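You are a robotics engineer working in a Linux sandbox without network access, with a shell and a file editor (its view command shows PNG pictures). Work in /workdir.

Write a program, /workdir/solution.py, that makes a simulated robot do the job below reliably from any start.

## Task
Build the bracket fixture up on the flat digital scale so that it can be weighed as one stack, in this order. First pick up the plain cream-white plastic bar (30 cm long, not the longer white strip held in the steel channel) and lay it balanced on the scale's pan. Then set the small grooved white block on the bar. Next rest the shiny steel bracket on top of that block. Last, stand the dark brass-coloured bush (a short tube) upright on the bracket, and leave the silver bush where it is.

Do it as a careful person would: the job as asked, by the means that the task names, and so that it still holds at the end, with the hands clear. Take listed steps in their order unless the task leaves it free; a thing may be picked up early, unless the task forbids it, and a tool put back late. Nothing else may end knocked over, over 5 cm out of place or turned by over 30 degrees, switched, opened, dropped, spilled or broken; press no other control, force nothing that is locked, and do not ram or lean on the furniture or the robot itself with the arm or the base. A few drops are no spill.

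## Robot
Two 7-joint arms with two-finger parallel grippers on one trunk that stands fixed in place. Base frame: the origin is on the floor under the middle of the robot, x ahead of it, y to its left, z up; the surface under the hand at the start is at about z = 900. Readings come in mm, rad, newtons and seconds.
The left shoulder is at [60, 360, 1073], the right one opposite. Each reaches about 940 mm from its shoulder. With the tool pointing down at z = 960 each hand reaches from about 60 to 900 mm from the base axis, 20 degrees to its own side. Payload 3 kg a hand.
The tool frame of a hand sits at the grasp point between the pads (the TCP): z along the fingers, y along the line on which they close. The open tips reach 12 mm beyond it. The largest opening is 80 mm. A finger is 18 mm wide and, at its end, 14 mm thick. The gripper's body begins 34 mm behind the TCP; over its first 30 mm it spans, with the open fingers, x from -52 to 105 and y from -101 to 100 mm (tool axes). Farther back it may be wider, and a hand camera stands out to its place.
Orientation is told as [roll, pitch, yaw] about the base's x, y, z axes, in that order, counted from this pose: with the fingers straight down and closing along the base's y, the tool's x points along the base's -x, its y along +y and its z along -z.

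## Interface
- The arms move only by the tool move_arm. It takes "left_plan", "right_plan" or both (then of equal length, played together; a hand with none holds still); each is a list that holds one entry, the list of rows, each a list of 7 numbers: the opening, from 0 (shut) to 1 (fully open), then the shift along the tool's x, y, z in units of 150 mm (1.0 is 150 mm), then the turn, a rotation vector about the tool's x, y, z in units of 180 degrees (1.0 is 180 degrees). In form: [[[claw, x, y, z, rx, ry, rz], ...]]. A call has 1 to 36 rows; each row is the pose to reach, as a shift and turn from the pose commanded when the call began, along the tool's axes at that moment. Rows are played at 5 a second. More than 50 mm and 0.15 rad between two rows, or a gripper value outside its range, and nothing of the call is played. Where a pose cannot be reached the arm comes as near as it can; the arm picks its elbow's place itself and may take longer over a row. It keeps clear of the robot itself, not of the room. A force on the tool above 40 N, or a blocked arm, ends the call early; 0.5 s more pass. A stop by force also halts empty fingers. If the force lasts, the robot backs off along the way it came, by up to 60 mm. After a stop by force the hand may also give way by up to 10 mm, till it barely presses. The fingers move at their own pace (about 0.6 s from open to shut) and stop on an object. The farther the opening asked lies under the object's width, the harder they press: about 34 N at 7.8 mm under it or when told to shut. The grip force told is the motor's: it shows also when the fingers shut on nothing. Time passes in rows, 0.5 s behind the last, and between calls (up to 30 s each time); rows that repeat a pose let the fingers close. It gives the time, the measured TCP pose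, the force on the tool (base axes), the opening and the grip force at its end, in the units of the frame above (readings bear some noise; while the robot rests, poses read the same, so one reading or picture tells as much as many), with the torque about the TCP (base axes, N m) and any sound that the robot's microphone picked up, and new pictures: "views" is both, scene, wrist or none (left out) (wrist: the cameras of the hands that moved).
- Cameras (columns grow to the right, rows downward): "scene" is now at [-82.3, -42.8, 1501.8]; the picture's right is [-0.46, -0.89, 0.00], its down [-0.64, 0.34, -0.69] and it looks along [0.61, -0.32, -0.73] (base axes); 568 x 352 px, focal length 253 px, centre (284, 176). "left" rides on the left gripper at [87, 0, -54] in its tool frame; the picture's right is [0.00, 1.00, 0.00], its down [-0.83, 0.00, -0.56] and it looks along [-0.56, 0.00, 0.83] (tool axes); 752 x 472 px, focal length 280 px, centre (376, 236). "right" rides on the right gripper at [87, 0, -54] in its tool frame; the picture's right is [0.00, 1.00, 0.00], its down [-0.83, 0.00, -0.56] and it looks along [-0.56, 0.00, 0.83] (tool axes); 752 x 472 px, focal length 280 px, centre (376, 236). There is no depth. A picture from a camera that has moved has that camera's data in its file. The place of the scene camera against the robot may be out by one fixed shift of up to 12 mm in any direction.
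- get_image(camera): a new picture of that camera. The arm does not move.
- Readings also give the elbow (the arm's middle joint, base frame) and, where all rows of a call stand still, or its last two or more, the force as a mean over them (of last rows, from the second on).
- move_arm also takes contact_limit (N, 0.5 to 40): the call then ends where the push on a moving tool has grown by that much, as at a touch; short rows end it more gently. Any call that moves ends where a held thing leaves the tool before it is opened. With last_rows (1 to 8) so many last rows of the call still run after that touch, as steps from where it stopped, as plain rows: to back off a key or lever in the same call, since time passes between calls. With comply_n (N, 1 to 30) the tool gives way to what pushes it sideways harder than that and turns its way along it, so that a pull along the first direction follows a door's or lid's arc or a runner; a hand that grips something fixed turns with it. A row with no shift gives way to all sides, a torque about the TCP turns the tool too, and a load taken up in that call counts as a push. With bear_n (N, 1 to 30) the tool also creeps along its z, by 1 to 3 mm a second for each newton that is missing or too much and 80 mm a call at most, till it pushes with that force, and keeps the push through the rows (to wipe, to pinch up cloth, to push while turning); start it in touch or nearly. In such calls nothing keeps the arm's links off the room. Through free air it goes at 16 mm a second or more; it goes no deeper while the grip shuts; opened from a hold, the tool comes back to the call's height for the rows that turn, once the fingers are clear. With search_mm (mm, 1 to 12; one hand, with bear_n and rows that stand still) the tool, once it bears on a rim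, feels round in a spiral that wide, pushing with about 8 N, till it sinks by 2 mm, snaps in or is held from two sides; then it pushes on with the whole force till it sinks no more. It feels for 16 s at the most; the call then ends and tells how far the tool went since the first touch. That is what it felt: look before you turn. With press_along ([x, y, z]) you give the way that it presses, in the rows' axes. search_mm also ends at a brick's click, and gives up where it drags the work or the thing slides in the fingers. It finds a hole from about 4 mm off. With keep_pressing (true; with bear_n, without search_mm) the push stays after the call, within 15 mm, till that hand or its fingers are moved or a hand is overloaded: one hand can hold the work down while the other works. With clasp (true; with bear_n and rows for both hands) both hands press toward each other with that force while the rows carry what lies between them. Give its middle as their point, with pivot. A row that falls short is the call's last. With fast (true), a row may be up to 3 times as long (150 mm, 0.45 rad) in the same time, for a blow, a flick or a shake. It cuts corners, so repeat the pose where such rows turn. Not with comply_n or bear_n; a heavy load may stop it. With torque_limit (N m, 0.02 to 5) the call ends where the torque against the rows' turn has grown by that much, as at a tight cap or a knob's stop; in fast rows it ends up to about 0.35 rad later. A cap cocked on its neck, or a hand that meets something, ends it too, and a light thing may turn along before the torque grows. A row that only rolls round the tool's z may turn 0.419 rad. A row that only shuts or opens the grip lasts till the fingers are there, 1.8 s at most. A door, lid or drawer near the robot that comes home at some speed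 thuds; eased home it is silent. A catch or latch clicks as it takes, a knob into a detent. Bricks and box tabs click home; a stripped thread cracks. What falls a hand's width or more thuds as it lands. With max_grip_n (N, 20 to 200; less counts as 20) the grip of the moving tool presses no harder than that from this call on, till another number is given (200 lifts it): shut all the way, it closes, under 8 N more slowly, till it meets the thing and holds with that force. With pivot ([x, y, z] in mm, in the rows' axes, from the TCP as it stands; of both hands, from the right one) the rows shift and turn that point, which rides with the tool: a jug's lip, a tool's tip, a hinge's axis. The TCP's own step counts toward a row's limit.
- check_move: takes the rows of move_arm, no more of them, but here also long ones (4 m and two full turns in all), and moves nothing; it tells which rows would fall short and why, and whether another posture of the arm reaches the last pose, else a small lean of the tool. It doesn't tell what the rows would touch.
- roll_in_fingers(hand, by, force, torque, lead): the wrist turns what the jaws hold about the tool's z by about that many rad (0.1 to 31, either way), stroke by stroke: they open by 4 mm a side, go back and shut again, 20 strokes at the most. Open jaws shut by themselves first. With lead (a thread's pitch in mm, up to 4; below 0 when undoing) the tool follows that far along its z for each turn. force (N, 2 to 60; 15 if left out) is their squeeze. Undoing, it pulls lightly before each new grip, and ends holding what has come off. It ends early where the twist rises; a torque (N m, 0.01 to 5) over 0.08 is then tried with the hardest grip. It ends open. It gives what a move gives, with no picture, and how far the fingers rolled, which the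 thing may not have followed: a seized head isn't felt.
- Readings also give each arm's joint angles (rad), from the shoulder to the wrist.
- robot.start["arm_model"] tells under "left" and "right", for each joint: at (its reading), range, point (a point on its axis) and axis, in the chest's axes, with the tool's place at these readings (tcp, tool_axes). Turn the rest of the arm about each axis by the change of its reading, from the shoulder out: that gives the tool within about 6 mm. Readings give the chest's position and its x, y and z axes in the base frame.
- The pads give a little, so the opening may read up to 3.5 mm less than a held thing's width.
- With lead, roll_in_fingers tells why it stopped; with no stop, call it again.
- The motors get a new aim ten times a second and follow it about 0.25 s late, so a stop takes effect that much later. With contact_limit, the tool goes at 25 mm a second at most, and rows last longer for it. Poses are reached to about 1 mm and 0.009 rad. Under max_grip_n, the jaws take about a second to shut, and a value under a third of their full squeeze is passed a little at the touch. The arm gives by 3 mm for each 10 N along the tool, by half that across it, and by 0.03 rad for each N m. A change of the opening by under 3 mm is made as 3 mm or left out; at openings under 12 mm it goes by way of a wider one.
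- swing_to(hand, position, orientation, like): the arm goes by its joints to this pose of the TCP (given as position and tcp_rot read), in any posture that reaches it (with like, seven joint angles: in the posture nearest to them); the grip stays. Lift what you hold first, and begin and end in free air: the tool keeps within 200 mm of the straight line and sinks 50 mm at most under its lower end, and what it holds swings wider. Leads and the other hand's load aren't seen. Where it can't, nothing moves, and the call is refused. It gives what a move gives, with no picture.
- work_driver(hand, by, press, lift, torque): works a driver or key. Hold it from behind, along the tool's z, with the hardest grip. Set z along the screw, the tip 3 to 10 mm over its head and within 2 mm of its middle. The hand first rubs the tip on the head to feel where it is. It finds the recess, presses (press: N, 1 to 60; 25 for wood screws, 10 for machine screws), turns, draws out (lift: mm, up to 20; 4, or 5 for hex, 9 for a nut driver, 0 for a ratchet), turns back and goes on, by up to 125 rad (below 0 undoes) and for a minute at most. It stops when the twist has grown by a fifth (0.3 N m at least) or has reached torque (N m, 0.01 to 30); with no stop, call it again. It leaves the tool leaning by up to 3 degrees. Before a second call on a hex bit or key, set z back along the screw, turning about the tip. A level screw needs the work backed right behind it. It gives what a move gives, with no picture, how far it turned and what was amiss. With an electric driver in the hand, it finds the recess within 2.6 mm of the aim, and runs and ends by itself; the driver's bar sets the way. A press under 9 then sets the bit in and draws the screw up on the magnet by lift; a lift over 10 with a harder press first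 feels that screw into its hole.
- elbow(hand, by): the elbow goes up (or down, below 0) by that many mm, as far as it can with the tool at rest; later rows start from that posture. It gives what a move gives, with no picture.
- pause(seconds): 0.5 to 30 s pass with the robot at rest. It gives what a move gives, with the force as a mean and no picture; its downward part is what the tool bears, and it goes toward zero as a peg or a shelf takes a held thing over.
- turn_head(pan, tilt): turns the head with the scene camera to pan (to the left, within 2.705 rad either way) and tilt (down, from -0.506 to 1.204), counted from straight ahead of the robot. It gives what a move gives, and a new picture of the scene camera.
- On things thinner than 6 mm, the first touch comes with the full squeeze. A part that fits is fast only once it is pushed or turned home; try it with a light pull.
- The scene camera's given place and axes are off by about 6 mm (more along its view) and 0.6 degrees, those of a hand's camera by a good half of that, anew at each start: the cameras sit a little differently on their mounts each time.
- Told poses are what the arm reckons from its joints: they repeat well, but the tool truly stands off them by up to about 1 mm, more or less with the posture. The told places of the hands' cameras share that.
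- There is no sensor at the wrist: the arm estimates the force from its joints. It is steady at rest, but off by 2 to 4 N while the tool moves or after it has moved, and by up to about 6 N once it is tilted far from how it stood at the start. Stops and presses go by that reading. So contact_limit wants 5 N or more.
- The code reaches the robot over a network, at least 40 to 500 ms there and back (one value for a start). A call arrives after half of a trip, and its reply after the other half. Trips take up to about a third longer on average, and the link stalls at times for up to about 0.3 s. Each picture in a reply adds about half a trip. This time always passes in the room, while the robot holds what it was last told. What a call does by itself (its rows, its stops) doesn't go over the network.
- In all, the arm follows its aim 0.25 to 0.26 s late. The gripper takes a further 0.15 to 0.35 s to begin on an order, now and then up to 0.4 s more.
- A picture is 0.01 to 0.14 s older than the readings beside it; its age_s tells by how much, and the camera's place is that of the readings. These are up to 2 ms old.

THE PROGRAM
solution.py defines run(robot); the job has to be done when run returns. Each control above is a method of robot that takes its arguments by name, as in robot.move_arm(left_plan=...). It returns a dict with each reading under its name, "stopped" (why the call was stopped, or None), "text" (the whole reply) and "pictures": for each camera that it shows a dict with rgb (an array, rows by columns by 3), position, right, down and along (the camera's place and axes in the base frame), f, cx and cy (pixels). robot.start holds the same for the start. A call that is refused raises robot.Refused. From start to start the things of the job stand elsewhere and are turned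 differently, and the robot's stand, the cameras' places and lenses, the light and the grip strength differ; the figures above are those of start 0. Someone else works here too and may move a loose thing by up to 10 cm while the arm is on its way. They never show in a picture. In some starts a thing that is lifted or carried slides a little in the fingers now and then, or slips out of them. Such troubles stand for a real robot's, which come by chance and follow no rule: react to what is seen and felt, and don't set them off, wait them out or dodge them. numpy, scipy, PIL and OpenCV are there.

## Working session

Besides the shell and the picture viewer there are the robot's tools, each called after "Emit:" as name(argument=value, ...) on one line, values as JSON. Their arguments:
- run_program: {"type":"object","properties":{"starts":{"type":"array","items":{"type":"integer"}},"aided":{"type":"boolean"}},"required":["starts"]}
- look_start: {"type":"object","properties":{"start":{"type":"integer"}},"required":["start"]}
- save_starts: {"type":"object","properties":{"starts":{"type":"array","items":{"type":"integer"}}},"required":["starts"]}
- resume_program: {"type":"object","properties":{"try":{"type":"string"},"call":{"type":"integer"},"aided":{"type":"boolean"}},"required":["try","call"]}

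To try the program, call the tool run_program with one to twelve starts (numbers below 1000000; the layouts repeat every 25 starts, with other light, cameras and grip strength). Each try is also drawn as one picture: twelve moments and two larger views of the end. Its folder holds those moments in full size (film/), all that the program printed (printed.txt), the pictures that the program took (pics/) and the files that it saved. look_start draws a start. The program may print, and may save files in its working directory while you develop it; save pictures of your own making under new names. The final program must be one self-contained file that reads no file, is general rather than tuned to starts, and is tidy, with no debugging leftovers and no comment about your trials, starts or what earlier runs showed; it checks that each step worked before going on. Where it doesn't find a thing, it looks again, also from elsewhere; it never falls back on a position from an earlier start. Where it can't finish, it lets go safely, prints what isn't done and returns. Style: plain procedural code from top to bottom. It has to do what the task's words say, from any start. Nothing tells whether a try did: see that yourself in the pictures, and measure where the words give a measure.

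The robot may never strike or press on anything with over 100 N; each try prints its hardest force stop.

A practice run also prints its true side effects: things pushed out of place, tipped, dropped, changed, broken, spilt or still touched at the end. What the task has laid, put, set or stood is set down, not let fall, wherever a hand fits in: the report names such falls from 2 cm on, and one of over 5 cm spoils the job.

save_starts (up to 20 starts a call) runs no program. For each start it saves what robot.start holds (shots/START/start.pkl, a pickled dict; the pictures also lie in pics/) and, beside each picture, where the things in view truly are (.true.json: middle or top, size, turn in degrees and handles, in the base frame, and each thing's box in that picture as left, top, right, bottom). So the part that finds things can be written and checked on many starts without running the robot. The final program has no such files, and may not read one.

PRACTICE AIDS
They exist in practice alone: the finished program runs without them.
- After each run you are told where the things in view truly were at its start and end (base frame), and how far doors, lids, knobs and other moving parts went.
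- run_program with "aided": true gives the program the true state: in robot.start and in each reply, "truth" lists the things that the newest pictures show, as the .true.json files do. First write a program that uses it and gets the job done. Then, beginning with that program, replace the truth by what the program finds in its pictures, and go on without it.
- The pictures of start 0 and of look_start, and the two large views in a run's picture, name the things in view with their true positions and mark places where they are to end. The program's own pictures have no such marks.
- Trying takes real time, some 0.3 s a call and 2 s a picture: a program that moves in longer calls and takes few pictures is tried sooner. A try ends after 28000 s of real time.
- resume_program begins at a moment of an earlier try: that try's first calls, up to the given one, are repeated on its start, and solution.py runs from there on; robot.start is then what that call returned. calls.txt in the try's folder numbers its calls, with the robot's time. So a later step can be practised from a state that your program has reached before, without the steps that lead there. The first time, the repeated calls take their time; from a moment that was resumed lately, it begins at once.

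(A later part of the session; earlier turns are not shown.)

```bash
cd /workdir && cat dev/p3.py
```

```text
# ---------------------------------------------------------------- finding the things

SURVEY = [(((370, 480, 1330), 22), ((480, 60, 1260), 34)),
          (((510, 300, 1260), 34), ((510, -280, 1260), 34)),
          (((480, -60, 1260), 34), ((370, -440, 1330), 22)),
          (((330, 200, 1330), 15), ((330, -200, 1330), 15))]


def support_of(name):
    return STACK[STACK.index(name) - 1]


def seat(job, name):
    """The place on its support where a thing belongs."""
    support = support_of(name)
    offset = {"scale": PAN, "bracket": BUSH_SEAT}.get(support, frame((0, 0, SHAPES[support]["size"][2])))
    return job["things"][support] @ offset


def in_place(job, name):
    if name not in job["things"] or name == "scale":
        return name in job["things"]
    if not in_place(job, support_of(name)) or job["forms"][name] is not SHAPES[name]:
        return False
    offset = inverse(seat(job, name)) @ job["things"][name]
    return length(offset[:2, 3]) < (32 if name == "bar" else 16) and abs(offset[2, 3]) < 6 and tilt(offset) < 0.15


def resting_places(job, name):
    """The heights that a thing may rest at, each with what bears it there."""
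    places = [(BENCH, None)]
    if name == "bar":
        places.append((BENCH + SHAPES["bin"]["size"][2], None))
    if name in STACK:
        places += [(seat(job, upper)[2, 3], lower) for lower, upper in zip(STACK, STACK[1:STACK.index(name) + 1])
                   if lower in job["things"]]
    return places


def passes(form, edge, cue):
    return edge > form["needs"][0] and cue > form["needs"][1]


def find(job, name, views, area):
    """Notes where a thing is within an area, and returns whether the views show it."""
    fits = []
    for form in [SHAPES[name]] + [LYING_BUSH] * (name == "bush"):
        spread = (3, 3, 0, 0, 0, 0.04 if form["turn"] else 0)
        for level, bearer in resting_places(job, name):
            within = area
            if bearer:
                low, high = corners(job, bearer).min(0), corners(job, bearer).max(0)
                within = (max(area[0], low[0]), min(area[1], high[0]), max(area[2], low[1]), min(area[3], high[1]))
            if min(within[1] - within[0], within[3] - within[2]) < 10:
                continue
            for guess in search(views, form, within, level):
                pose, edge, cue = refine(views, form, guess, spread)
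                if passes(form, edge, cue if not bearer or name != "block" else 1):
                    fits.append((edge + 0.4 * cue, pose, form))
    if fits:
        _, job["things"][name], job["forms"][name] = max(fits, key=lambda fit: fit[0])
    return bool(fits)


def around(pose, radius):
    x, y = pose[:2, 3]
    return x - radius, x + radius, y - radius, y + radius


def confirm(job, name, views):
    """Finds a thing again near its last known place, and returns by how much it is out of that place."""
    before, form = job["things"].pop(name), job["forms"][name]
    if not find(job, name, views, around(before, 130)):
        job["lost"][name] = before
        raise Trouble(f"the {name} isn't where it was")
    turn = wrap(heading(job["things"][name]) - heading(before))
    if form["turn"] == 0 or (form["turn"] == np.pi / 2 and abs(turn) > np.pi / 2):
        job["things"][name] = job["things"][name] @ frame(yaw=np.pi if form["turn"] else -turn)
    if job["forms"][name] is not form:
        return np.inf
    return length(corners(job, name) - apply(before, form["corners"])).max()


def survey(job):
    """Looks the bench over with both hands, from other places each time, and finds what isn't known yet."""
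    shift = np.array([(0, 0, 0), (40, 50, -30), (-40, -50, 20)][job["surveys"] % 3])
    job["surveys"] += 1
    set_opening(job, HANDS, 80)
    shots = {hand: [] for hand in HANDS}
    for places in SURVEY:
        play(job, {hand: line(hand, [tool_of(job, hand), camera_at(position + shift, outward)], 45)
                   for hand, (position, outward) in zip(HANDS, places)})
        for hand in HANDS:
            shots[hand].append(snap(job, hand))
    job["lens"] = job["lens"] or {hand: calibrate(shots[hand]) for hand in HANDS}
    views = [make_view(picture, tool, 80, job["lens"][hand]) for hand in HANDS for picture, tool in shots[hand]]
    for name in SHAPES:
        if name not in job["things"]:
            find(job, name, views, WHOLE_BENCH)
        if name != "scale" and not (name in STACK and in_place(job, name)):
            views = hide_things(job, views, [name])
    job["clutter"] = map_clutter(job, views)
    park(job)


def close_views(job, place):
    """Three views of a place from the nearer hand."""
    hand = "left" if place[1] > 0 else "right"
    out = place[:2] - SHOULDER[hand][:2]
    set_opening(job, [hand], 80)
    views = []
    for aside, back in ((-90, 60), (90, 60), (0, 150)):
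        back = max(back, length(out) - 620)
        tool = frame((*place[:2], 1180), np.arctan2(out[1], out[0])) @ camera_at(
            (-back, aside, 0), min(34, np.degrees(back / 280)))
        play(job, {hand: free_path(job, hand, tool)})
        views.append(look(job, hand))
    park(job)
    return views


def look_for(job, name):
    """Looks for a thing near where it was lost, then all over the bench."""
    last = job["lost"].pop(name, None)
    if last is None or not find(job, name, close_views(job, last[:3, 3]), around(last, 220)):
        survey(job)
    if name not in job["things"]:
        raise Trouble(f"the {name} isn't to be seen")


# ---------------------------------------------------------------- the bar, too wide to grip

BAR_OPENING = 52
BAR_LEAN = np.radians(22)
BAR_RIM = np.vstack([grid(np.linspace(-150, 150, 31), (-50, 50), [0]), grid((-150, 150), np.linspace(-40, 40, 9), [0])])


def cradle(bars, hand, spin, gap=0):
    """The tool pose whose slanted fingers reach under one end of the bar; the two hands make a V."""
    end = frame(yaw=np.pi * (hand == "left")) @ frame((-147 - gap, 0, 0), pitch=-BAR_LEAN)
    return bars @ end @ DOWN @ frame((9, 0, 6), yaw=spin)


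def cradle_paths(bars, spins, gaps=0):
    gaps = np.broadcast_to(gaps, len(bars))
    return {hand: [cradle(bar, hand, spins[hand], gap) for bar, gap in zip(bars, gaps)] for hand in HANDS}


def bar_path(start, end, step=25):
    """Poses of the bar from one to another, starting and ending gently."""
    first = np.r_[start[:3, 3], heading(start), 0, 0]
    change = np.r_[end[:3, 3] - start[:3, 3], wrap(heading(end) - heading(start)), 0, 0]
    count = 4 + int((length(change[:3]) + 250 * abs(change[3])) / step)
    return frames(first + np.outer(1 - np.cos(np.linspace(0, np.pi, count)), change) / 2)


def bar_goals(job, start, spin_choices):
    """Places for the bar on the pan and the hands' spins for each, the roomiest first."""
    pan = seat(job, "bar")
    shifts = [shift for shift in grid(*[np.arange(-16, 17, 8)] * 2, [0]) if length(shift) < 20]
    turns = np.radians(np.arange(-97.5, 98, 7.5))
    numbers = np.array([[*(pan[:3, 3] + shift), np.pi / 2 + turn, 0, 0] for turn in turns for shift in shifts])
    goals = frames(numbers)
    key = np.abs(apply(inverse(goals), apply(job["things"]["scale"], [TARE_KEY]))[:, 0, :2]) - (150, 50)
    cost = (2 * tightness(clearance(job, apply(goals, BAR_RIM), ["bar"], pan[2, 3])) + 2 * tightness(key.max(1) - 6)
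            + (length(numbers[:, :3] - pan[:3, 3]) / 9) ** 2 + np.abs(wrap(numbers[:, 3] - heading(start))))
    first = np.r_[start[:3, 3], heading(start), 0, 0]
    on_the_way = np.array([frames(first + share * (numbers - first)) for share in np.linspace(0, 1, 8)])
    on_the_way[..., 2, 3] = start[2, 3]
    spins = {}
    for hand in HANDS:
        costs = [sum(pose_cost(job, hand, cradle(raised(goals, 8), hand, spin, gap), BAR_OPENING, ["bar"])
                     for gap in (3, 16)) / 2 + strain(hand, cradle(on_the_way, hand, spin)).max(0)
                 for spin in spin_choices[hand]]
        spins[hand] = np.array(spin_choices[hand])[np.argmin(costs, 0)]
        cost += np.min(costs, 0)
    order = np.argsort(cost)
    order = order[np.sort(np.unique(numbers[order, 3], return_index=True)[1])]
    return [(goals[k], {hand: spins[hand][k] for hand in HANDS}) for k in order[:8]]


def choose_bar_goal(job, start, spin_choices):
    for goal, spins in bar_goals(job, start, spin_choices):
        above = raised(goal, start[2, 3] - goal[2, 3])
        paths = cradle_paths([*bar_path(start, above, 40), *bar_path(above, raised(goal, 8), 60)], spins)
        lead_in = {hand: line(hand, [tool_of(job, hand), paths[hand][0]], 45) for hand in HANDS}
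        count = max(len(path) for path in lead_in.values())
        if reachable(job, {hand: [*lead_in[hand], *[paths[hand][0]] * (count - len(lead_in[hand])), *paths[hand]]
                           for hand in HANDS}):
            return goal, spins
    raise Trouble("the hands can't take the bar to the pan")


def carry_bar(job, end, step=25, **options):
    """Moves the cradle; the bar's pose is noted as it goes."""
    touched = play(job, cradle_paths(bar_path(job["things"]["bar"], end, step), job["cradle"]), **options)
    job["things"]["bar"] = end
    return touched


def leave_bar(job):
    """Draws the hands apart, so that the bar settles, and lifts them away."""
    play(job, cradle_paths([job["things"]["bar"]] * 14, job["cradle"], np.linspace(0, 4.3, 14) ** 2))
    job["cradle"] = None
    play(job, {hand: line(hand, [tool_of(job, hand), raised(tool_of(job, hand), 120)], 20) for hand in HANDS})


def lay_bar(job):
    if job["things"]["bar"][1, 0] < 0:
        job["things"]["bar"] = job["things"]["bar"] @ frame(yaw=np.pi)
    job["opening"].update(dict.fromkeys(HANDS, BAR_OPENING))
    goal, spins = choose_bar_goal(job, raised(job["things"]["bar"], 55), dict.fromkeys(HANDS, (0, np.pi)))
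    play(job, {hand: free_path(job, hand, cradle(raised(job["things"]["bar"], 110), hand, spins[hand], 21))
               for hand in HANDS})
    if confirm(job, "bar", [look(job, hand) for hand in HANDS]) > 20:
        raise Trouble("the bar has been moved")

    bar = job["things"]["bar"]
    under = raised(bar, max(-11, BENCH + 26 - bar[2, 3]))
    if play(job, {hand: line(hand, [tool_of(job, hand), cradle(raised(bar, 60), hand, spins[hand], 21),
                                    cradle(under, hand, spins[hand], 21)], 8) for hand in HANDS}, contact_limit=10):
        raise Trouble("a hand met something beside the bar")
    play(job, cradle_paths([under] * 6, spins, np.linspace(21, 0, 6)))
    job["cradle"], job["things"]["bar"] = spins, under
    carry_bar(job, raised(bar, 55), 10)

    for _ in range(3):
        carry_bar(job, raised(goal, job["things"]["bar"][2, 3] - goal[2, 3]))
        views = [look(job, hand) for hand in HANDS]
        if refine(views, BAR_ENDS, job["things"]["bar"], (1, 3, 4, 0.02, 0.01, 0.01), job["things"]["bar"][:3, :3])[1] < 0.1:
            raise Trouble("the bar isn't in the hands")
        if confirm(job, "scale", hide_things(job, views, ["bar", "bin"])) < 12:
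            break
        goal = choose_bar_goal(job, job["things"]["bar"], {hand: [spins[hand]] for hand in HANDS})[0]

    carry_bar(job, raised(goal, 50))
    if carry_bar(job, raised(goal, 8), 5, contact_limit=12):
        raise Trouble("something is in the way over the pan")
    leave_bar(job)
    confirm(job, "bar", [look(job, hand) for hand in HANDS])


# ---------------------------------------------------------------- the things that one hand takes

# Where a thing is pinched: the point between the fingertips, the width there, the opening, and a handicap.
PINCHES = {
    "block": [((x, 0, 3), 60, 80, abs(x) / 12) for x in (0, -22, 22)],
    "bracket": [((-19, 4, 3), 47, 72, 0), ((16, 0.5, 8), 64, 80, 1), ((11, 32, 13), 2, 26, 5), ((20, -31, 9), 2, 26, 5)],
    "bush": [((0, 0, 13), 30, 54, 0)],
}


def grips(job, name):
    """Tool poses in a thing's own frame, each with its width, opening and handicap."""
    if job["forms"][name] is LYING_BUSH:
        return ([(frame(yaw=yaw) @ frame((-5, 0, 17), pitch=np.radians(-20)) @ DOWN, 30, 54, 0) for yaw in (0, np.pi)]
                + [(frame((0, 0, 17), yaw) @ DOWN, 35, 50, 0) for yaw in (-np.pi / 2, np.pi / 2)])
    return [(frame((x, y, z + 12 * np.cos(lean) + 9 * abs(np.sin(lean))), yaw, pitch=lean) @ DOWN,
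             width, opening, handicap + (lean / 0.35) ** 2)
            for (x, y, z), width, opening, handicap in PINCHES[name]
            for yaw in np.linspace(0, 2 * np.pi, 12 if name == "bush" else 2, endpoint=False)
            for lean in np.radians(np.arange(-18, 46, 9))]


def reach_cost(job, name, hand, tools, opening, floor):
    """The cost of tool poses at a thing and on the way to it; between the bracket's walls the jaws must lie along it."""
    skip, across = [name], 0
    if name == "bush" and "bracket" in job["things"] and floor > BENCH + 50:
        skip, across = [name, "bracket"], (tools[..., :3, 1] @ job["things"]["bracket"][:3, 1] / 0.2) ** 2
    return across + np.maximum(*(pose_cost(job, hand, backed_off(tools, distance), opening, skip, floor)
                                 for distance in (0, 70)))


def stack_goals(job, name):
    """Poses of a thing on its seat, with a cost: the bracket must leave a hand room for the bush."""
    turns = np.radians(np.arange(0, 360, 15))
    goals = seat(job, name) @ frames([[0, 0, 0, turn, 0, 0] for turn in turns])
    costs = 0.5 * np.abs(np.sin(turns)) * (name == "block")
    if name == "bracket":
        later = np.array([goals @ BUSH_SEAT @ frame((0, 0, 25), yaw) @ DOWN for yaw in (-np.pi / 2, np.pi / 2)])
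        costs = np.min([pose_cost(job, hand, later, 44, [name], goals[0, 2, 3]) for hand in HANDS], (0, 1))
    return goals, costs


def upending_goals(job):
    """Poses on free bench that stand a lying bush all but upright or, at a cost, only lay it there."""
    spots = grid(np.arange(420, 760, 40), np.arange(-200, 520, 40), [BENCH])
    costs = beyond(130, clearance(job, spots[:, None], ["bush"]) + 30) / 8 + length(spots - job["things"]["bush"][:3, 3]) / 150
    goals, goal_costs = [], []
    for k in np.argsort(costs)[:5]:
        for yaw in np.radians(np.arange(0, 360, 30)):
            for pitch, middle, handicap in ((75, 20.8, 0), (-75, 20.8, 0), (0, 15, 25)):
                goals.append(frame(spots[k] + middle * UP, yaw, pitch=np.radians(pitch)) @ frame((0, 0, -15)))
                goal_costs.append(costs[k] + handicap)
    return np.array(goals), np.array(goal_costs)


def carry_path(job, name, hand, grip, start, goal):
    """From a tool pose that holds a thing to just over the thing's goal."""
    size = job["forms"][name]["size"]
    load = apply(inverse(grip), grid(*(np.linspace(-s / 2, s / 2, int(s / 12) + 2) for s in size[:2]), (0, size[2])))
    body = np.vstack([hand_points(size[1]), load])
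    return [start, *route(job, hand, raised(start, 22), raised(goal @ grip, 22), body, 20, [name], 25)]


def choose_transfer(job, name, goals, goal_costs):
    """The roomiest hand, grip and goal that the arm can really reach."""
    pose = job["things"][name]
    picks = [(handicap + reach_cost(job, name, hand, pose @ grip, opening, pose[2, 3]), hand, grip, width, opening)
             for hand in HANDS for grip, width, opening, handicap in grips(job, name)]
    options = []
    for cost, hand, grip, width, opening in sorted(picks, key=lambda pick: pick[0])[:40]:
        tools = goals @ grip
        twist = arm_state(hand, tools)[1] - arm_state(hand, pose @ grip)[1]
        costs = (cost + goal_costs + 0.3 * np.abs(twist)
                 + reach_cost(job, name, hand, tools, min(80, width + 16), goals[:, 2, 3].min()))
        costs += sum(6 * np.exp(-length(apply(pose @ grip, PALM) - failed).mean() / 30) for failed in job["failed"])
        options += [(costs[k], hand, grip, width, opening, goals[k]) for k in np.argsort(costs)[:2]]
    for _, hand, grip, width, opening, goal in sorted(options, key=lambda option: option[0])[:30]:
        tool = pose @ grip
        path = [*free_path(job, hand, backed_off(tool, 70)), *carry_path(job, name, hand, grip, tool, goal),
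                goal @ grip, backed_off(goal @ grip, 70)]
        if reachable(job, {hand: path}):
            return hand, grip, width, opening, goal
    raise Trouble(f"no hand can take the {name} to its place")


def pick_up(job, name, hand, grip, width, opening):
    job["opening"][hand] = opening
    play(job, {hand: free_path(job, hand, backed_off(job["things"][name] @ grip, 70))})
    if confirm(job, name, [look(job, hand)]) > 15:
        raise Trouble(f"the {name} has been moved")
    tool = job["things"][name] @ grip
    job["failed"].append(apply(tool, PALM))
    move(job, hand, backed_off(tool, 55))
    if move(job, hand, tool, step=5, contact_limit=7):
        raise Trouble(f"the hand met something on its way to the {name}")
    set_opening(job, [hand], 0)
    if abs(job["reply"][hand + "_grip_width"] - width) > 7:
        job["opening"][hand] = opening
        raise Trouble(f"the grip on the {name} missed")
    job["failed"].pop()
    job["held"] = hand, name, inverse(job["things"][name]) @ tool_of(job, hand)


def check_hold(job):
    """Sees how the held thing sits in the fingers now."""
    hand, name, grip = job["held"]
    view, form = look(job, hand), job["forms"][name]
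    tool = view["tool"]
    pose, edge, _ = refine([view], form, tool @ inverse(grip), (4, 1, 3, 0.03, 0.08, 0.04), tool[:3, :3], 0.012)
    if edge > form["needs"][0]:
        job["held"] = hand, name, inverse(pose) @ tool
    return hide(view, apply(tool @ inverse(job["held"][2]), form["corners"]))


def lower(job, hand, depth):
    """Lowers a hand until it bears on something; a touch counts only if it is felt twice."""
    bottom, last = raised(tool_of(job, hand), -depth), np.inf
    while move(job, hand, bottom, step=1.5 if depth < 40 else 4, contact_limit=5):
        height = tool_of(job, hand)[2, 3]
        if last - height < 2:
            return True
        last = height
    return False


def release(job):
    hand, name, grip = job["held"]
    job["things"][name] = tool_of(job, hand) @ inverse(grip)
    job["held"] = None
    set_opening(job, [hand], min(80, job["reply"][hand + "_grip_width"] + 16))
    move(job, hand, backed_off(tool_of(job, hand), 70), step=10)


def put_down(job, goal):
    hand, name, grip = job["held"]
    play(job, {hand: carry_path(job, name, hand, grip, tool_of(job, hand), goal)})
    check_hold(job)
    tool = goal @ job["held"][2]
    move(job, hand, raised(tool, 20), raised(tool, 9), step=8)
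    if not lower(job, hand, 19):
        raise Trouble(f"nothing bears the {name}")
    if tool_of(job, hand)[2, 3] > tool[2, 3] + 8:
        raise Trouble(f"something is under the {name}")
    release(job)
    set_opening(job, [hand], 80)
    confirm(job, name, [look(job, hand)])


def stack_up(job, name):
    goals, costs = upending_goals(job) if job["forms"][name] is LYING_BUSH else stack_goals(job, name)
    hand, grip, width, opening, goal = choose_transfer(job, name, goals, costs)
    pick_up(job, name, hand, grip, width, opening)
    put_down(job, goal)


# ---------------------------------------------------------------- the job

def let_go(job, trouble):
    """After a step that failed: sets down what is still held, and draws the hands back."""
    if job["cradle"]:
        bar = job["things"]["bar"]
        carry_bar(job, raised(bar, BENCH + 26 - bar[2, 3]), 5, contact_limit=8)
        leave_bar(job)
        job["lost"]["bar"] = job["things"].pop("bar")
    if job["held"]:
        hand, name, grip = job["held"]
        if "left the tool" not in str(trouble):
            lower(job, hand, tool_of(job, hand)[2, 3] - BENCH)
        release(job)
        job["lost"][name] = job["things"].pop(name)
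    for hand in HANDS:
        tool = tool_of(job, hand)
        if tool[2, 3] < BENCH + 140:
            set_opening(job, [hand], job["opening"][hand])
            move(job, hand, backed_off(tool, 50), step=10)


def check_stack(job):
    """Looks at the stack again from several sides; the bracket's height vouches for the block hidden under it."""
    views = close_views(job, job["things"]["bar"][:3, 3])
    for name in ("bush", "bracket", "bar"):
        confirm(job, name, hide_things(job, views, STACK[STACK.index(name) + 1:]))
    return in_place(job, STACK[-1])


def run(robot):
    job = {"robot": robot, "reply": robot.start, "opening": dict.fromkeys(HANDS, 80), "lens": None, "surveys": 0,
           "things": {}, "forms": dict(SHAPES), "clutter": [], "lost": {}, "failed": [], "held": None, "cradle": None}
    for _ in range(12):
        name = next((name for name in STACK if not in_place(job, name)), None)
        try:
            if name is None:
                if check_stack(job):
                    print("The stack stands on the scale.")
                    return
            elif name not in job["things"]:
                look_for(job, name)
            elif name == "bar":
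                lay_bar(job)
            else:
                stack_up(job, name)
        except (Trouble, robot.Refused) as trouble:
            print("Trying again:", trouble)
            let_go(job, trouble)
        park(job)
    print("Not done:", ", ".join(name for name in STACK[1:] if not in_place(job, name)))
```

```bash
cd /workdir; cat dev/harness.py; cat dev/build.sh dev/lg.sh; ls dev runs
```

```text
# ==== DEV HARNESS
import pickle as _pk, time as _time, traceback as _tb, builtins as _bi
_TN={'bar':'white bar','bin':'parts bin','scale':'parts scale','block':'white nest block','bush':'brass bush','silver bush':'steel bush','bracket':'steel bracket'}
_D={'truth':{},'t':0,'n':0,'rec':[],'t0':_time.time()}
_LOG=open('log.txt','w')
def _log(*a):
    _bi.print(f"[{_D['n']} {_D['t']:.0f}s]",*a,file=_LOG,flush=True)
def print(*a):
    _log('PRINT',*a); _bi.print(*[str(x)[:70] for x in a])
def _ps(p): return f"({p[0,3]:.1f},{p[1,3]:.1f},{p[2,3]:.1f} y{np.degrees(heading(p)):.0f} t{np.degrees(tilt(p)):.0f})"
def _err(job,name,p):
    t=_D['truth'].get(_TN[name])
    if not t: return ''
    c=apply(p,[[0,0,job['forms'][name]['size'][2]/2]])[0]
    return f" err {np.round(c-t['centre'],1)} true y{t['yaw']} t{t['tilt']} z{t['foot_top_z']}"
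class _R:
    def __init__(s,r): s.r=r; s.start=r.start; s.Refused=r.Refused
    def __getattr__(s,k):
        f=getattr(s.r,k)
        def g(**kw):
            r=f(**kw); _D['n']+=1; _D['t']=r.get('time',_D['t'])
            if r.get('pictures'): _D['truth'].update({t['name']:t for t in r.get('truth',[])})
            if k=='check_move' and 'fall short' in r['text']: _log('check:',r['text'][:150])
            if k=='move_arm' and (r['stopped'] or 'out of reach' in r['text']):
                _log('move:',(r['stopped'] or [l for l in r['text'].split('\n') if 'out of reach' in l][0])[:130],*[(r[h+'_position'],r[h+'_force'],r[h+'_grip_width']) for h in HANDS if h+'_plan' in kw])
            return r
        return g
def _wrap(name,after=None,before=None):
    f=globals()[name]
    def g(*a,**k):
        if before: before(*a,**k)
        r=f(*a,**k)
        if after: after(r,*a,**k)
        return r
    globals()[name]=g
_D['fits']=[]
_wrap('refine',lambda r,*a,**k:_D['fits'].append((r,a[1])))
def _fits(n=3):
    F=sorted(_D['fits'],key=lambda f:-f[0][1]-.4*f[0][2]); out=[]
    for (p,e,c),form in F:
        if all(length(p[:3,3]-q[:3,3])>4 for q,_ in out): out.append((p,f"{'L' if form is LYING_BUSH else ''}{_ps(p)} {e:.2f}/{c:.2f}"))
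    _D['fits'].clear(); return ' | '.join(s for _,s in out[:n])
_wrap('find',lambda r,job,name,*a,**k:_log('find',name,r,(_ps(job['things'][name])+_err(job,name,job['things'][name])) if r else ('true',_D['truth'].get(_TN[name],{}).get('centre')),'::',_fits()),lambda job,name,*a,**k:(_log('  other fits',_fits()) if _D['fits'] else 0))
def _snap(r,job,hand):
    _D['rec'].append(dict(n=_D['n'],hand=hand,pic=r[0],tool=r[1],width=job['reply'][hand+'_grip_width'],truth=dict(_D['truth']),things=dict(job['things']),held=job['held'],lens=job['lens'],cradle=job['cradle']))
_wrap('snap',_snap)
_wrap('choose_bar_goal',lambda r,job,*a:_log('bar goal',_ps(r[0]),r[1],'pan',_ps(seat(job,'bar'))))
_wrap('choose_transfer',lambda r,job,name,*a:_log('transfer',name,r[0],'grip',np.round(r[1][:3,3]),'lean',round(np.degrees(tilt(r[1]@DOWN))),'w',r[2],'tool',_ps(job['things'][name]@r[1]@DOWN),'goal',_ps(r[4]),'stretch',np.round(arm_state(r[0],job['things'][name]@r[1])[0]),'clear',np.round(clearance(job,outline(r[0],job['things'][name]@r[1],hand_points(r[3])),[name])),np.round(clearance(job,outline(r[0],r[4]@r[1],hand_points(r[2]+16)),[name,'bracket'],r[4][2,3]))))
_wrap('pick_up',lambda r,job,name,hand,*a:_log('picked',name,'width',job['reply'][hand+'_grip_width']))
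def _hb(job): _D['g']=job['held'][2]; _D['fits'].clear()
def _ha(r,job):
    hand,name,g=job['held']; t=tool_of(job,hand); d=_D['g']@inverse(g)
    _log('hold',name,'w',job['reply'][hand+'_grip_width'],'change',_ps(d),'nominal',_err(job,name,t@inverse(_D['g'])),'fit',_err(job,name,t@inverse(g)).split(' true')[0],'::',_fits(1))
_wrap('check_hold',_ha,_hb)
_wrap('release',None,lambda job:_log('release',job['held'][1],_ps(tool_of(job,job['held'][0])@inverse(job['held'][2])),job['reply'][job['held'][0]+'_force']))
_wrap('leave_bar',None,lambda job:_log('leave bar',*[(job['reply'][h+'_position'],job['reply'][h+'_force']) for h in HANDS]))
_wrap('set_opening',lambda r,job,hands,o:o==0 and _log('shut',job['reply'][hands[0]+'_grip_width']))
def _pk2(r,job):
    m=str([(np.round(job['reply'][h+'_joint angles'],1).tolist(),np.round(job['reply'][h+'_elbow']).tolist()) for h in HANDS])
    if m!=_D.get('pk'): _log('parked',m)
    _D['pk']=m
_wrap('park',_pk2)
_wrap('look',lambda r,job,hand:job['cradle'] and hand=='right' and _log('cradle',_err(job,'bar',job['things']['bar']),[job['reply'][h+'_force'] for h in HANDS]))
_run=run
def run(robot):
    try: _run(_R(robot))
    except BaseException:
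        _log(_tb.format_exc()); raise
    finally:
        _log('end, real',round(_time.time()-_D['t0']))
        _pk.dump(_D['rec'],open('rec.pkl','wb'))
#!/bin/sh
cd /workdir
if [ "$1" = final ]; then cat dev/p1.py dev/p2.py dev/p3.py > solution.py; else cat dev/p1.py dev/p2.py dev/p3.py dev/harness.py > solution.py; fi
python3 -m py_compile solution.py; rm -rf __pycache__
#!/bin/sh
# usage: lg.sh run [skip lines] [width]
tail -n +${2:-9} /workdir/runs/$1/log.txt | grep -v -E "parked|as much as was asked" | sed -E 's/ \| .*//; s/np.float64//g' | cut -c1-${3:-210}
dev:
brk.py
brkshow.py
brkvol.npy
build.sh
cal.npy
cal.py
harness.py
job0.pkl
job1.pkl
job11.pkl
job14.pkl
job15.pkl
job19.pkl
job20.pkl
job21.pkl
job24.pkl
job5.pkl
job7.pkl
job9.pkl
lg.sh
lib0.py
lib1.py
p1.py
p1_old.py
p2.py
p3.py
rec.py
t1.py
t2.py
t3.py
t4.py

runs:
003_start2
004_start3
005_start3
006_start3
007_start2
008_start0
008_start1
008_start11
008_start14
008_start15
008_start19
008_start20
008_start21
008_start24
008_start5
008_start7
008_start9
009_start3
010_start0
010_start1
010_start14
010_start16
010_start2
010_start9
```

```bash
cd /workdir && cat dev/t4.py; cat show2.py; cat dev/rec.py; python3 show2.py $(seq 0 24) 2>&1 | cut -c1-260
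```

```text
import pickle,glob,time,sys,json
for f in ('p1','p2','p3'): exec(open(f'dev/{f}.py').read())
TN={'bar':'white bar','bin':'parts bin','scale':'parts scale','block':'white nest block','bush':'brass bush','silver bush':'steel bush','bracket':'steel bracket'}
ref=pickle.load(open('dev/job19.pkl','rb'))
def truthjob(s):
    th={}
    for f in glob.glob(f'shots/{s}/pics/*.true.json'):
        for t in json.load(open(f))['things']: th.setdefault(t['name'],t)
    job={'things':{},'forms':dict(SHAPES),'clutter':[],'failed':[],'opening':dict.fromkeys(HANDS,80)}
    for n,tn in TN.items():
        if tn in th:
            t=th[tn]; job['things'][n]=frame((*t['centre'][:2],t['foot_top_z'][0]),np.radians(t['yaw']+(90 if n in('bin','scale') else 180 if n=='bar' else 0)))
    b=job['things']['bin'][:2,3]; G=grid(MAP_X,MAP_Y,[0]).reshape(len(MAP_X),len(MAP_Y),3)[...,:2]-b
    job['clutter']=[(945,length(G-(453,25))-78),(1030,length(beyond(np.abs(G-(290,-370)),np.array((110,165)))))]
    return job
def tool_of(job,hand): return frame((330,520*SIDE[hand],1200))@DOWN
def reachable(job,paths): return True
def ps(p): return f"({p[0,3]:.0f},{p[1,3]:.0f} y{np.degrees(heading(p)):.0f})"
if __name__=='__main__':
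  for s in sys.argv[1:]:
    job=truthjob(s); t0=time.time()
    goal,sp=bar_goals(job,raised(job['things']['bar'],55),dict.fromkeys(HANDS,(0,np.pi)))[0]
    o=f"{s}: bar y{np.degrees(heading(goal)):.0f} sh{(goal-seat(job,'bar'))[:2,3].round()} {[int(sp[h]>1) for h in HANDS]} rim{clearance(job,apply(goal,BAR_RIM),['bar'],918):.0f} "
    for h in HANDS:
        T=cradle(raised(goal,8),h,sp[h],7); o+=f"{h[0]}:c{clearance(job,outline(h,T,hand_points(48)),['bar']):.0f} s{arm_state(h,T)[0]:.0f} t{arm_state(h,T)[1]:.1f} "
    job['things']['bar']=goal
    for n in STACK[2:]:
        h,g,w,op,goal=choose_transfer(job,n,*stack_goals(job,n)); T=job['things'][n]@g
        P=np.array(carry_path(job,n,h,g,T,goal))
        o+=f"\n    {n} {h[0]} g{g[:2,3].round()} l{np.degrees(np.arcsin(-(g@DOWN)[2,0])):.0f} s{arm_state(h,T)[0]:.0f} t{arm_state(h,T)[1]:.1f} c{clearance(job,outline(h,T,hand_points(op)),[n]):.0f} -> {ps(goal)} t{arm_state(h,goal@g)[1]:.1f} c{clearance(job,outline(h,goal@g,hand_points(w+16)),[n,'bracket'],goal[2,3]):.0f} top{(P@inverse(g))[:,2,3].max():.0f} smax{arm_state(h,P)[0].max():.0f} n{len(P)}"
        job['things'][n]=goal
    print(o.replace('\n    ',' | '),round(time.time()-t0,1),flush=True)
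import json,sys,glob,pickle,numpy as np
for s in sys.argv[1:]:
    th={}
    for f in glob.glob(f'shots/{s}/pics/*.true.json'):
        for t in json.load(open(f))['things']:
            th.setdefault(t['name'],t)
    o=f'{s:>3}'
    for n in ['white bar','parts scale','white nest block','steel bracket','brass bush']:
        t=th.get(n)
        if not t: o+=' | none'; continue
        c=t['centre']; d=min(np.hypot(c[0]-60,c[1]-360),np.hypot(c[0]-60,c[1]+360))
        o+=f" | {n[-5:]} {c[0]:.0f},{c[1]:.0f},{c[2]:.0f} y{t['yaw']:.0f} t{t['tilt']} d{d:.0f}"
    print(o, [n for n in th if n not in ['white bar','parts scale','white nest block','steel bracket','brass bush','parts bin','steel bush','parts scale pan'] and 'button' not in n])
import pickle,sys
for f in ('p1','p2','p3'): exec(open(f'dev/{f}.py').read())
def draw(r,crop=None):
    im=r['pic']['rgb'].copy()
    if r['lens']:
        v=make_view(r['pic'],r['tool'],r['width'],r['lens'][r['hand']])
        th=dict(r['things'])
        if r['held']: th={r['held'][1]:r['tool']@inverse(r['held'][2])}
        for n,p in th.items():
            F=BAR_ENDS if n=='bar' and r['cradle'] else SHAPES[n]
            for q in project(v,apply(p,F['points'])): cv2.circle(im,tuple(int(x) for x in np.round(q)),1,(0,255,0),-1)
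    cv2.putText(im,str(r['n']),(5,25),0,.9,(255,255,0),2)
    return im
if __name__=='__main__':
    R=pickle.load(open(f'runs/{sys.argv[1]}/rec.pkl','rb'))
    if len(sys.argv)==2: print([(r['n'],r['hand'][0]) for r in R]); sys.exit()
    ims=[draw(r) for r in R if str(r['n']) in sys.argv[2:]]
    w=2 if len(ims)>1 else 1
    ims+=[ims[0]*0]*(-len(ims)%w)
    cv2.imwrite('pics/a.png',np.vstack([np.hstack(ims[i:i+w]) for i in range(0,len(ims),w)])[...,::-1])
  0 | e bar 460,-250,1036 y-90 t90 d415 | scale 470,-76,909 y-90 t0 d499 | block 869,41,913 y-163 t0 d870 | acket 726,-330,917 y-160 t0 d667 |  bush 862,-84,917 y-173 t0 d848 []
  1 | e bar 460,-300,1036 y-90 t90 d404 | scale 470,-49,909 y-90 t0 d515 | block 691,423,913 y-131 t0 d634 | acket 673,-328,917 y68 t0 d614 |  bush 638,105,917 y-57 t0 d632 []
  2 | e bar 410,-300,1036 y-90 t90 d355 | scale 420,144,909 y-90 t0 d420 | block 616,393,913 y-112 t0 d557 | acket 591,-67,917 y-28 t0 d606 |  bush 435,-5,917 y142 t0 d516 []
  3 | e bar 460,-250,1036 y-90 t90 d415 | scale 470,221,909 y-90 t0 d433 | block 776,359,913 y87 t0 d716 | acket 628,-59,917 y83 t0 d643 |  bush 753,455,917 y61 t0 d699 []
  4 | e bar 460,-300,1036 y-90 t90 d404 | scale 470,160,909 y-90 t0 d456 | block 851,386,913 y-101 t0 d791 | acket 782,-43,917 y-5 t0 d789 |  bush 665,13,917 y-73 t0 d697 []
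  5 | e bar 410,-350,1036 y-90 t90 d350 | scale 420,52,909 y-90 t0 d474 | block 670,478,913 y-81 t0 d621 | acket 646,-259,917 y76 t0 d595 |  bush 770,-87,917 y-90 t0 d761 []
  6 | e bar 460,-300,1036 y-90 t90 d404 | scale 470,-56,909 y-90 t0 d510 | block 569,279,913 y6 t0 d515 | acket 753,-174,917 y135 t0 d718 |  bush 537,178,917 y-42 t0 d511 []
  7 | e bar 460,-250,1036 y-90 t90 d415 | scale 470,-50,909 y-90 t0 d514 | block 779,216,913 y-37 t0 d733 | acket 705,-268,917 y81 t0 d652 |  bush 550,193,917 y85 t0 d518 []
  8 | e bar 460,-250,1036 y-90 t90 d415 | scale 470,212,909 y-90 t0 d436 | block 618,476,913 y-171 t0 d570 | acket 843,132,917 y-148 t0 d816 |  bush 792,261,917 y-34 t0 d739 []
  9 | e bar 410,-350,1036 y-90 t90 d350 | scale 499,-20,909 y-90 t0 d555 | block 547,333,913 y-9 t0 d488 | acket 906,-77,917 y-121 t0 d892 |  bush 661,-201,917 y24 t0 d622 ['nut']
 10 | e bar 410,-250,1036 y-90 t90 d367 | scale 420,197,909 y-90 t0 d395 | block 764,240,913 y-156 t0 d714 | acket 759,20,917 y105 t0 d777 |  bush 625,72,917 y99 t0 d634 []
 11 | e bar 410,-300,1036 y-90 t90 d355 | scale 420,-116,909 y-90 t0 d435 | block 699,297,913 y89 t0 d642 | acket 670,-385,917 y-46 t0 d611 |  bush 771,39,917 y135 t0 d780 []
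 12 | e bar 460,-250,1036 y-90 t90 d415 | scale 470,265,909 y-90 t0 d421 | block 531,481,913 y80 t0 d486 | acket 688,-3,917 y-51 t0 d722 |  bush 804,122,917 y131 t0 d781 []
 13 | e bar 460,-400,1036 y-90 t90 d402 | scale 470,88,909 y-90 t0 d492 | block 718,395,913 y-54 t0 d659 | acket 545,-117,917 y-98 t0 d542 |  bush 603,345,917 y154 t0 d543 []
 14 | e bar 310,-50,1036 y-90 t90 d398 | scale 410,280,909 y-90 t0 d359 | block 567,442,913 y-3 t0 d514 | acket 863,175,917 y76 t0 d824 |  bush 520,133,917 y-103 t0 d513 ['nut', 'press ram', 'steel parts dish']
 15 | e bar 460,-350,1036 y-90 t90 d400 | scale 470,-94,909 y-90 t0 d489 | block 844,-17,913 y-52 t0 d856 | acket 733,-403,917 y-80 t0 d674 |  bush 789,102,917 y-166 t0 d773 []
 16 | e bar 460,-300,1036 y-90 t90 d404 | scale 470,-33,909 y-90 t0 d524 | block 660,216,913 y17 t0 d617 | acket 835,-77,917 y144 t0 d825 |  bush 615,-27,917 y148 t0 d647 []
 17 | e bar 410,-300,1036 y-90 t90 d355 | scale 420,84,909 y-90 t0 d454 | block 501,395,913 y-129 t0 d442 | acket 635,-137,917 y121 t0 d617 |  bush 775,153,917 y0 t0 d744 []
 18 | e bar 460,-350,1036 y-90 t90 d400 | scale 470,-154,909 y-90 t0 d459 | block 762,271,913 y-164 t0 d708 | acket 826,-136,917 y-128 t0 d798 |  bush 644,-60,917 y162 t0 d657 []
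 19 | e bar 460,-350,1036 y-90 t90 d400 | scale 470,-103,909 y-90 t0 d484 | block 772,161,913 y98 t0 d739 | acket 786,-355,917 y-94 t0 d726 |  bush 616,-195,917 y30 t0 d580 []
 20 | e bar 410,-300,1036 y-90 t90 d355 | scale 420,165,909 y-90 t0 d409 | block 849,520,913 y150 t0 d805 | acket 821,-45,917 y-148 t0 d824 |  bush 800,268,917 y44 t0 d746 ['nut']
 21 | e bar 410,-350,1036 y-90 t90 d350 | scale 420,162,909 y-90 t0 d411 | block 813,427,913 y-102 t0 d756 | acket 482,-48,917 y-138 t0 d525 |  bush 704,146,917 y-15 t0 d679 ['nut', 'steel parts dish']
 22 | e bar 460,-250,1036 y-90 t90 d415 | scale 470,117,909 y-90 t0 d477 | block 854,392,913 y-169 t0 d795 | acket 689,-67,917 y3 t0 d694 |  bush 664,27,917 y179 t0 d690 []
 23 | e bar 460,-300,1036 y-90 t90 d404 | scale 470,79,909 y-90 t0 d497 | block 851,418,913 y171 t0 d793 | acket 555,-83,917 y-2 t0 d567 |  bush 807,262,917 y167 t0 d753 []
 24 | e bar 410,-250,1036 y-90 t90 d367 | scale 454,80,909 y-90 t0 d483 | block 494,412,913 y-144 t0 d437 | acket 647,-242,917 y-59 t0 d599 |  bush 732,97,917 y-133 t0 d722 ['nut', 'steel parts dish']
```

```bash
cd /workdir && dev/lg.sh 010_start2 1 230 | head -70; ls shots shots/2 runs/010_start2 runs/010_start2/film
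```

```text
[13 12s]   other fits (4.0,-4.3,-2.5 y-0 t0) 0.64/0.00
[13 12s] find bar True (409.4,-300.4,1025.0 y-90 t0) err [-0.6 -0.4  0. ] true y-90.0 t90 z[1025.0, 1047.0] :: (409.4,-300.4,1025.0 y-90 t0) 0.67/0.87
[13 12s] find bin True (417.0,-301.8,900.0 y-0 t0) err [-3.  -1.8  0.5] true y-90.0 t0 z[900.0, 1025.0] :: (417.0,-301.8,900.0 y-0 t0) 0.53/0.76
[13 12s] find scale True (420.0,141.1,900.0 y-0 t0) err [-0.  -2.9  0. ] true y-90.0 t0 z[900.0, 918.0] :: (420.0,141.1,900.0 y-0 t0) 0.57/0.91
[13 12s] find block True (615.9,390.1,900.0 y67 t0) err [-0.1 -2.9  0. ] true y-112.0 t0 z[900.0, 926.0] :: (615.9,390.1,900.0 y67 t0) 0.50/0.94
[13 12s] find bush True (434.3,-7.2,900.0 y-0 t0) err [-0.7 -2.2  0.5] true y142.0 t0 z[900.0, 935.0] :: (434.3,-7.2,900.0 y-0 t0) 0.46/0.81
[13 12s] find silver bush True (639.3,231.3,900.0 y-0 t0) err [-0.7 -2.7  0.5] true y-90.0 t0 z[900.0, 935.0] :: (639.3,231.3,900.0 y-0 t0) 0.67/0.67
[13 12s] find bracket True (590.0,-70.2,900.0 y-29 t0) err [-1.  -3.2  0. ] true y-28.0 t0 z[900.0, 934.0] :: (590.0,-70.2,900.0 y-29 t0) 0.36/0.93
[15 45s] check: left hand would fall short: row 28, 29, 30, 31, 32, 33, 34, 35 (row 28: the arm would meet the other arm; short by 3.0 mm and 1.449 rad; another postu
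[16 45s] check: left hand would fall short: row 31, 32, 33, 34, 35 (row 31: the arm would meet the other arm; short by 0.0 mm and 1.466 rad; another posture of the ar
[17 45s] bar goal (438.0,125.1,918.0 y90 t0) {'left': (0.0), 'right': (0.0)} pan (438.0,141.1,918.0 y-0 t0)
[20 51s] find bar True (410.9,-301.1,1025.0 y-89 t0) err [ 0.9 -1.1  0. ] true y-90.0 t90 z[1025.0, 1047.0] :: (410.9,-301.1,1025.0 y-89 t0) 0.48/0.82
[26 68s] cradle  err [-0.  -0.9 -3. ] true y-91.0 t90 z[1082.0, 1106.0] [[-0.3, 2.6, -3.1], [0.5, -4.5, -2.8]]
[26 68s]   other fits (434.1,126.8,1078.3 y89 t2) 0.22/0.00
[26 68s] find scale True (418.2,142.7,900.0 y-1 t0) err [-1.8 -1.3  0. ] true y-90.0 t0 z[900.0, 918.0] :: (418.2,142.7,900.0 y-1 t0) 0.41/0.50
[28 74s] leave bar ([439.5, 278.9, 916.1], [-1.0, 1.6, -0.7]) ([437.5, -27.4, 918.1], [1.6, -2.3, -0.2])
[32 80s] find bar True (433.8,142.7,918.0 y-93 t0) err [-4.2 19.7 -8. ] true y-91.0 t90 z[915.0, 960.0] :: (433.8,142.7,918.0 y-93 t0) 0.30/0.70
[35 89s] transfer block left grip [ 0.  0. 15.] lean 0 w 60 tool (615.9,390.1,915.0 y-113 t0) goal (433.8,142.7,940.0 y87 t0) stretch 471.0 clear 93.0 100.0
[37 94s] find block True (615.4,394.2,900.0 y67 t0) err [-0.6  1.2  0. ] true y-112.0 t0 z[900.0, 926.0] :: (615.4,394.2,900.0 y67 t0) 0.56/0.77
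[40 101s] shut 59.9
[40 101s] picked block width 59.9
[41 103s] move: stopped in row 5 (left hand): the held thing left the tool; the commanded pose is now the measured one ([579.6, 345.3, 947.8], [0.0, 0.3, -0.1], 0.0)
[41 103s] PRINT Trying again: stopped in row 5 (left hand): the held thing left the tool; the commanded pose is now the measured one
[41 103s] release block (579.4,345.2,932.2 y71 t0) [0.0, 0.3, -0.1]
[54 126s] find block True (606.3,382.1,900.0 y67 t0) err [-0.7 -0.9  0. ] true y-113.0 t0 z[900.0, 926.0] :: (606.3,382.1,900.0 y67 t0) 0.49/0.91
[55 126s] transfer block left grip [ 0.  0. 15.] lean 0 w 60 tool (606.3,382.1,915.0 y-113 t0) goal (433.8,142.7,940.0 y87 t0) stretch 461.0 clear 86.0 100.0
[57 133s] find block True (606.0,384.7,900.0 y67 t0) err [-1.   1.7  0. ] true y-113.0 t0 z[900.0, 926.0] :: (606.0,384.7,900.0 y67 t0) 0.55/0.77
[60 139s] shut 59.9
[60 139s] picked block width 59.9
[62 143s] hold block w 59.9 change (0.1,0.3,-0.7 y-0 t1) nominal  err [-0.7  0.6 -0. ] true y-93.0 t0 z[962.0, 988.0] fit  err [-0.8  0.6 -0.7] :: (432.1,143.7,961.3 y87 t1) 0.29/-0.05
[65 148s] PRINT Trying again: something is under the block
[67 150s] release block (434.9,142.3,948.8 y87 t0) [0.4, 1.5, -0.8]
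[81 175s] find block True (436.8,142.3,940.0 y-91 t0) err [ 1.8  0.3 -7. ] true y-93.0 t4 z[943.0, 977.0] :: (436.8,142.3,940.0 y-91 t0) 0.34/0.35
[82 175s] transfer bracket right grip [-19.   4.  15.] lean 0 w 47 tool (575.2,-57.6,915.0 y151 t0) goal (436.8,142.3,966.0 y-1 t0) stretch 512.0 clear 61.0 100.0
[85 185s] find bracket True (592.6,-67.0,900.0 y-29 t0) err [ 1.6 -0.   0. ] true y-28.0 t0 z[900.0, 934.0] :: (592.6,-67.0,900.0 y-29 t0) 0.47/0.75
[88 196s] shut 62.4
[88 196s] PRINT Trying again: the grip on the bracket missed
[93 207s] transfer bracket right grip [-19.   4.  16.] lean 9 w 47 tool (577.8,-54.4,916.3 y-29 t9) goal (436.8,142.3,966.0 y-1 t0) stretch 534.0 clear 30.0 100.0
[95 213s] find bracket True (592.8,-64.3,900.0 y-29 t0) err [-0.2 -0.3  0. ] true y-29.0 t0 z[900.0, 934.0] :: (592.8,-64.3,900.0 y-29 t0) 0.43/0.76
[98 224s] shut 56.4
[98 224s] PRINT Trying again: the grip on the bracket missed
[103 234s] transfer bracket right grip [16.  0. 21.] lean 9 w 64 tool (607.1,-71.6,921.3 y151 t9) goal (436.8,142.3,966.0 y-1 t0) stretch 553.0 clear 69.0 100.0
[106 242s] find bracket True (594.4,-62.9,900.0 y-30 t0) err [1.4 1.1 0. ] true y-30.0 t0 z[900.0, 934.0] :: (594.4,-62.9,900.0 y-30 t0) 0.42/0.76
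[109 253s] shut 64.8
[109 253s] picked bracket width 64.8
[111 257s] hold bracket w 64.5 change (0.6,2.1,1.0 y-0 t1) nominal  err [ 1.3 -0.4 -0. ] true y-2.0 t0 z[987.0, 1022.0] fit  err [1.8 1.3 1. ] :: (437.9,144.7,988.0 y-2 t1) 0.27/0.52
[114 261s] PRINT Trying again: something is under the bracket
[116 263s] release bracket (437.0,142.3,975.9 y-1 t0) [-0.3, -0.7, -3.7]
[128 289s] find bracket True (436.0,140.2,966.0 y-3 t0) err [ 1.  -0.8 -7. ] true y-2.0 t4 z[970.0, 1010.0] :: (436.0,140.2,966.0 y-3 t0) 0.21/0.74
[129 289s] transfer bush right grip [ 0.  0. 26.] lean 9 w 30 tool (434.3,-7.2,926.3 y90 t9) goal (451.0,139.5,968.0 y-3 t0) stretch 455.0 clear -9.0 100.0
[132 306s] find bush True (428.5,102.4,968.0 y-3 t0) err [ -6.5 107.4  65. ] true y142.0 t0 z[900.0, 935.0] :: L(390.0,102.1,968.0 y-1 t0) 0.30/0.29
[132 306s] PRINT Trying again: the bush has been moved
[136 316s] transfer bush left grip [ 0.  0. 17.] lean 0 w 35 tool (428.5,102.4,985.0 y-90 t0) goal (620.0,0.0,900.0 y-0 t0) stretch 381.0 clear -6.0 43.0
[139 323s] find bush False ('true', [435.0, -5.0, 918.0]) :: L(405.4,176.2,918.0 y-2 t0) 0.31/-0.11
[139 323s] PRINT Trying again: the bush isn't where it was
[141 332s] PRINT Not done: bush
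[141 332s] end, real 542
runs/010_start2:
calls.txt
film
film.png
log.txt
pics
printed.txt
rec.pkl
solution.py

runs/010_start2/film:
00_0s.png
01_45s.png
02_59s.png
03_80s.png
04_101s.png
05_122s.png
06_143s.png
07_170s.png
08_204s.png
09_248s.png
10_276s.png
11_332s.png

shots:
0
1
10
11
12
13
14
15
16
17
18
19
2
20
21
22
23
24
25
26
3
4
5
6
7
8
9

shots/2:
pics
start.pkl
```

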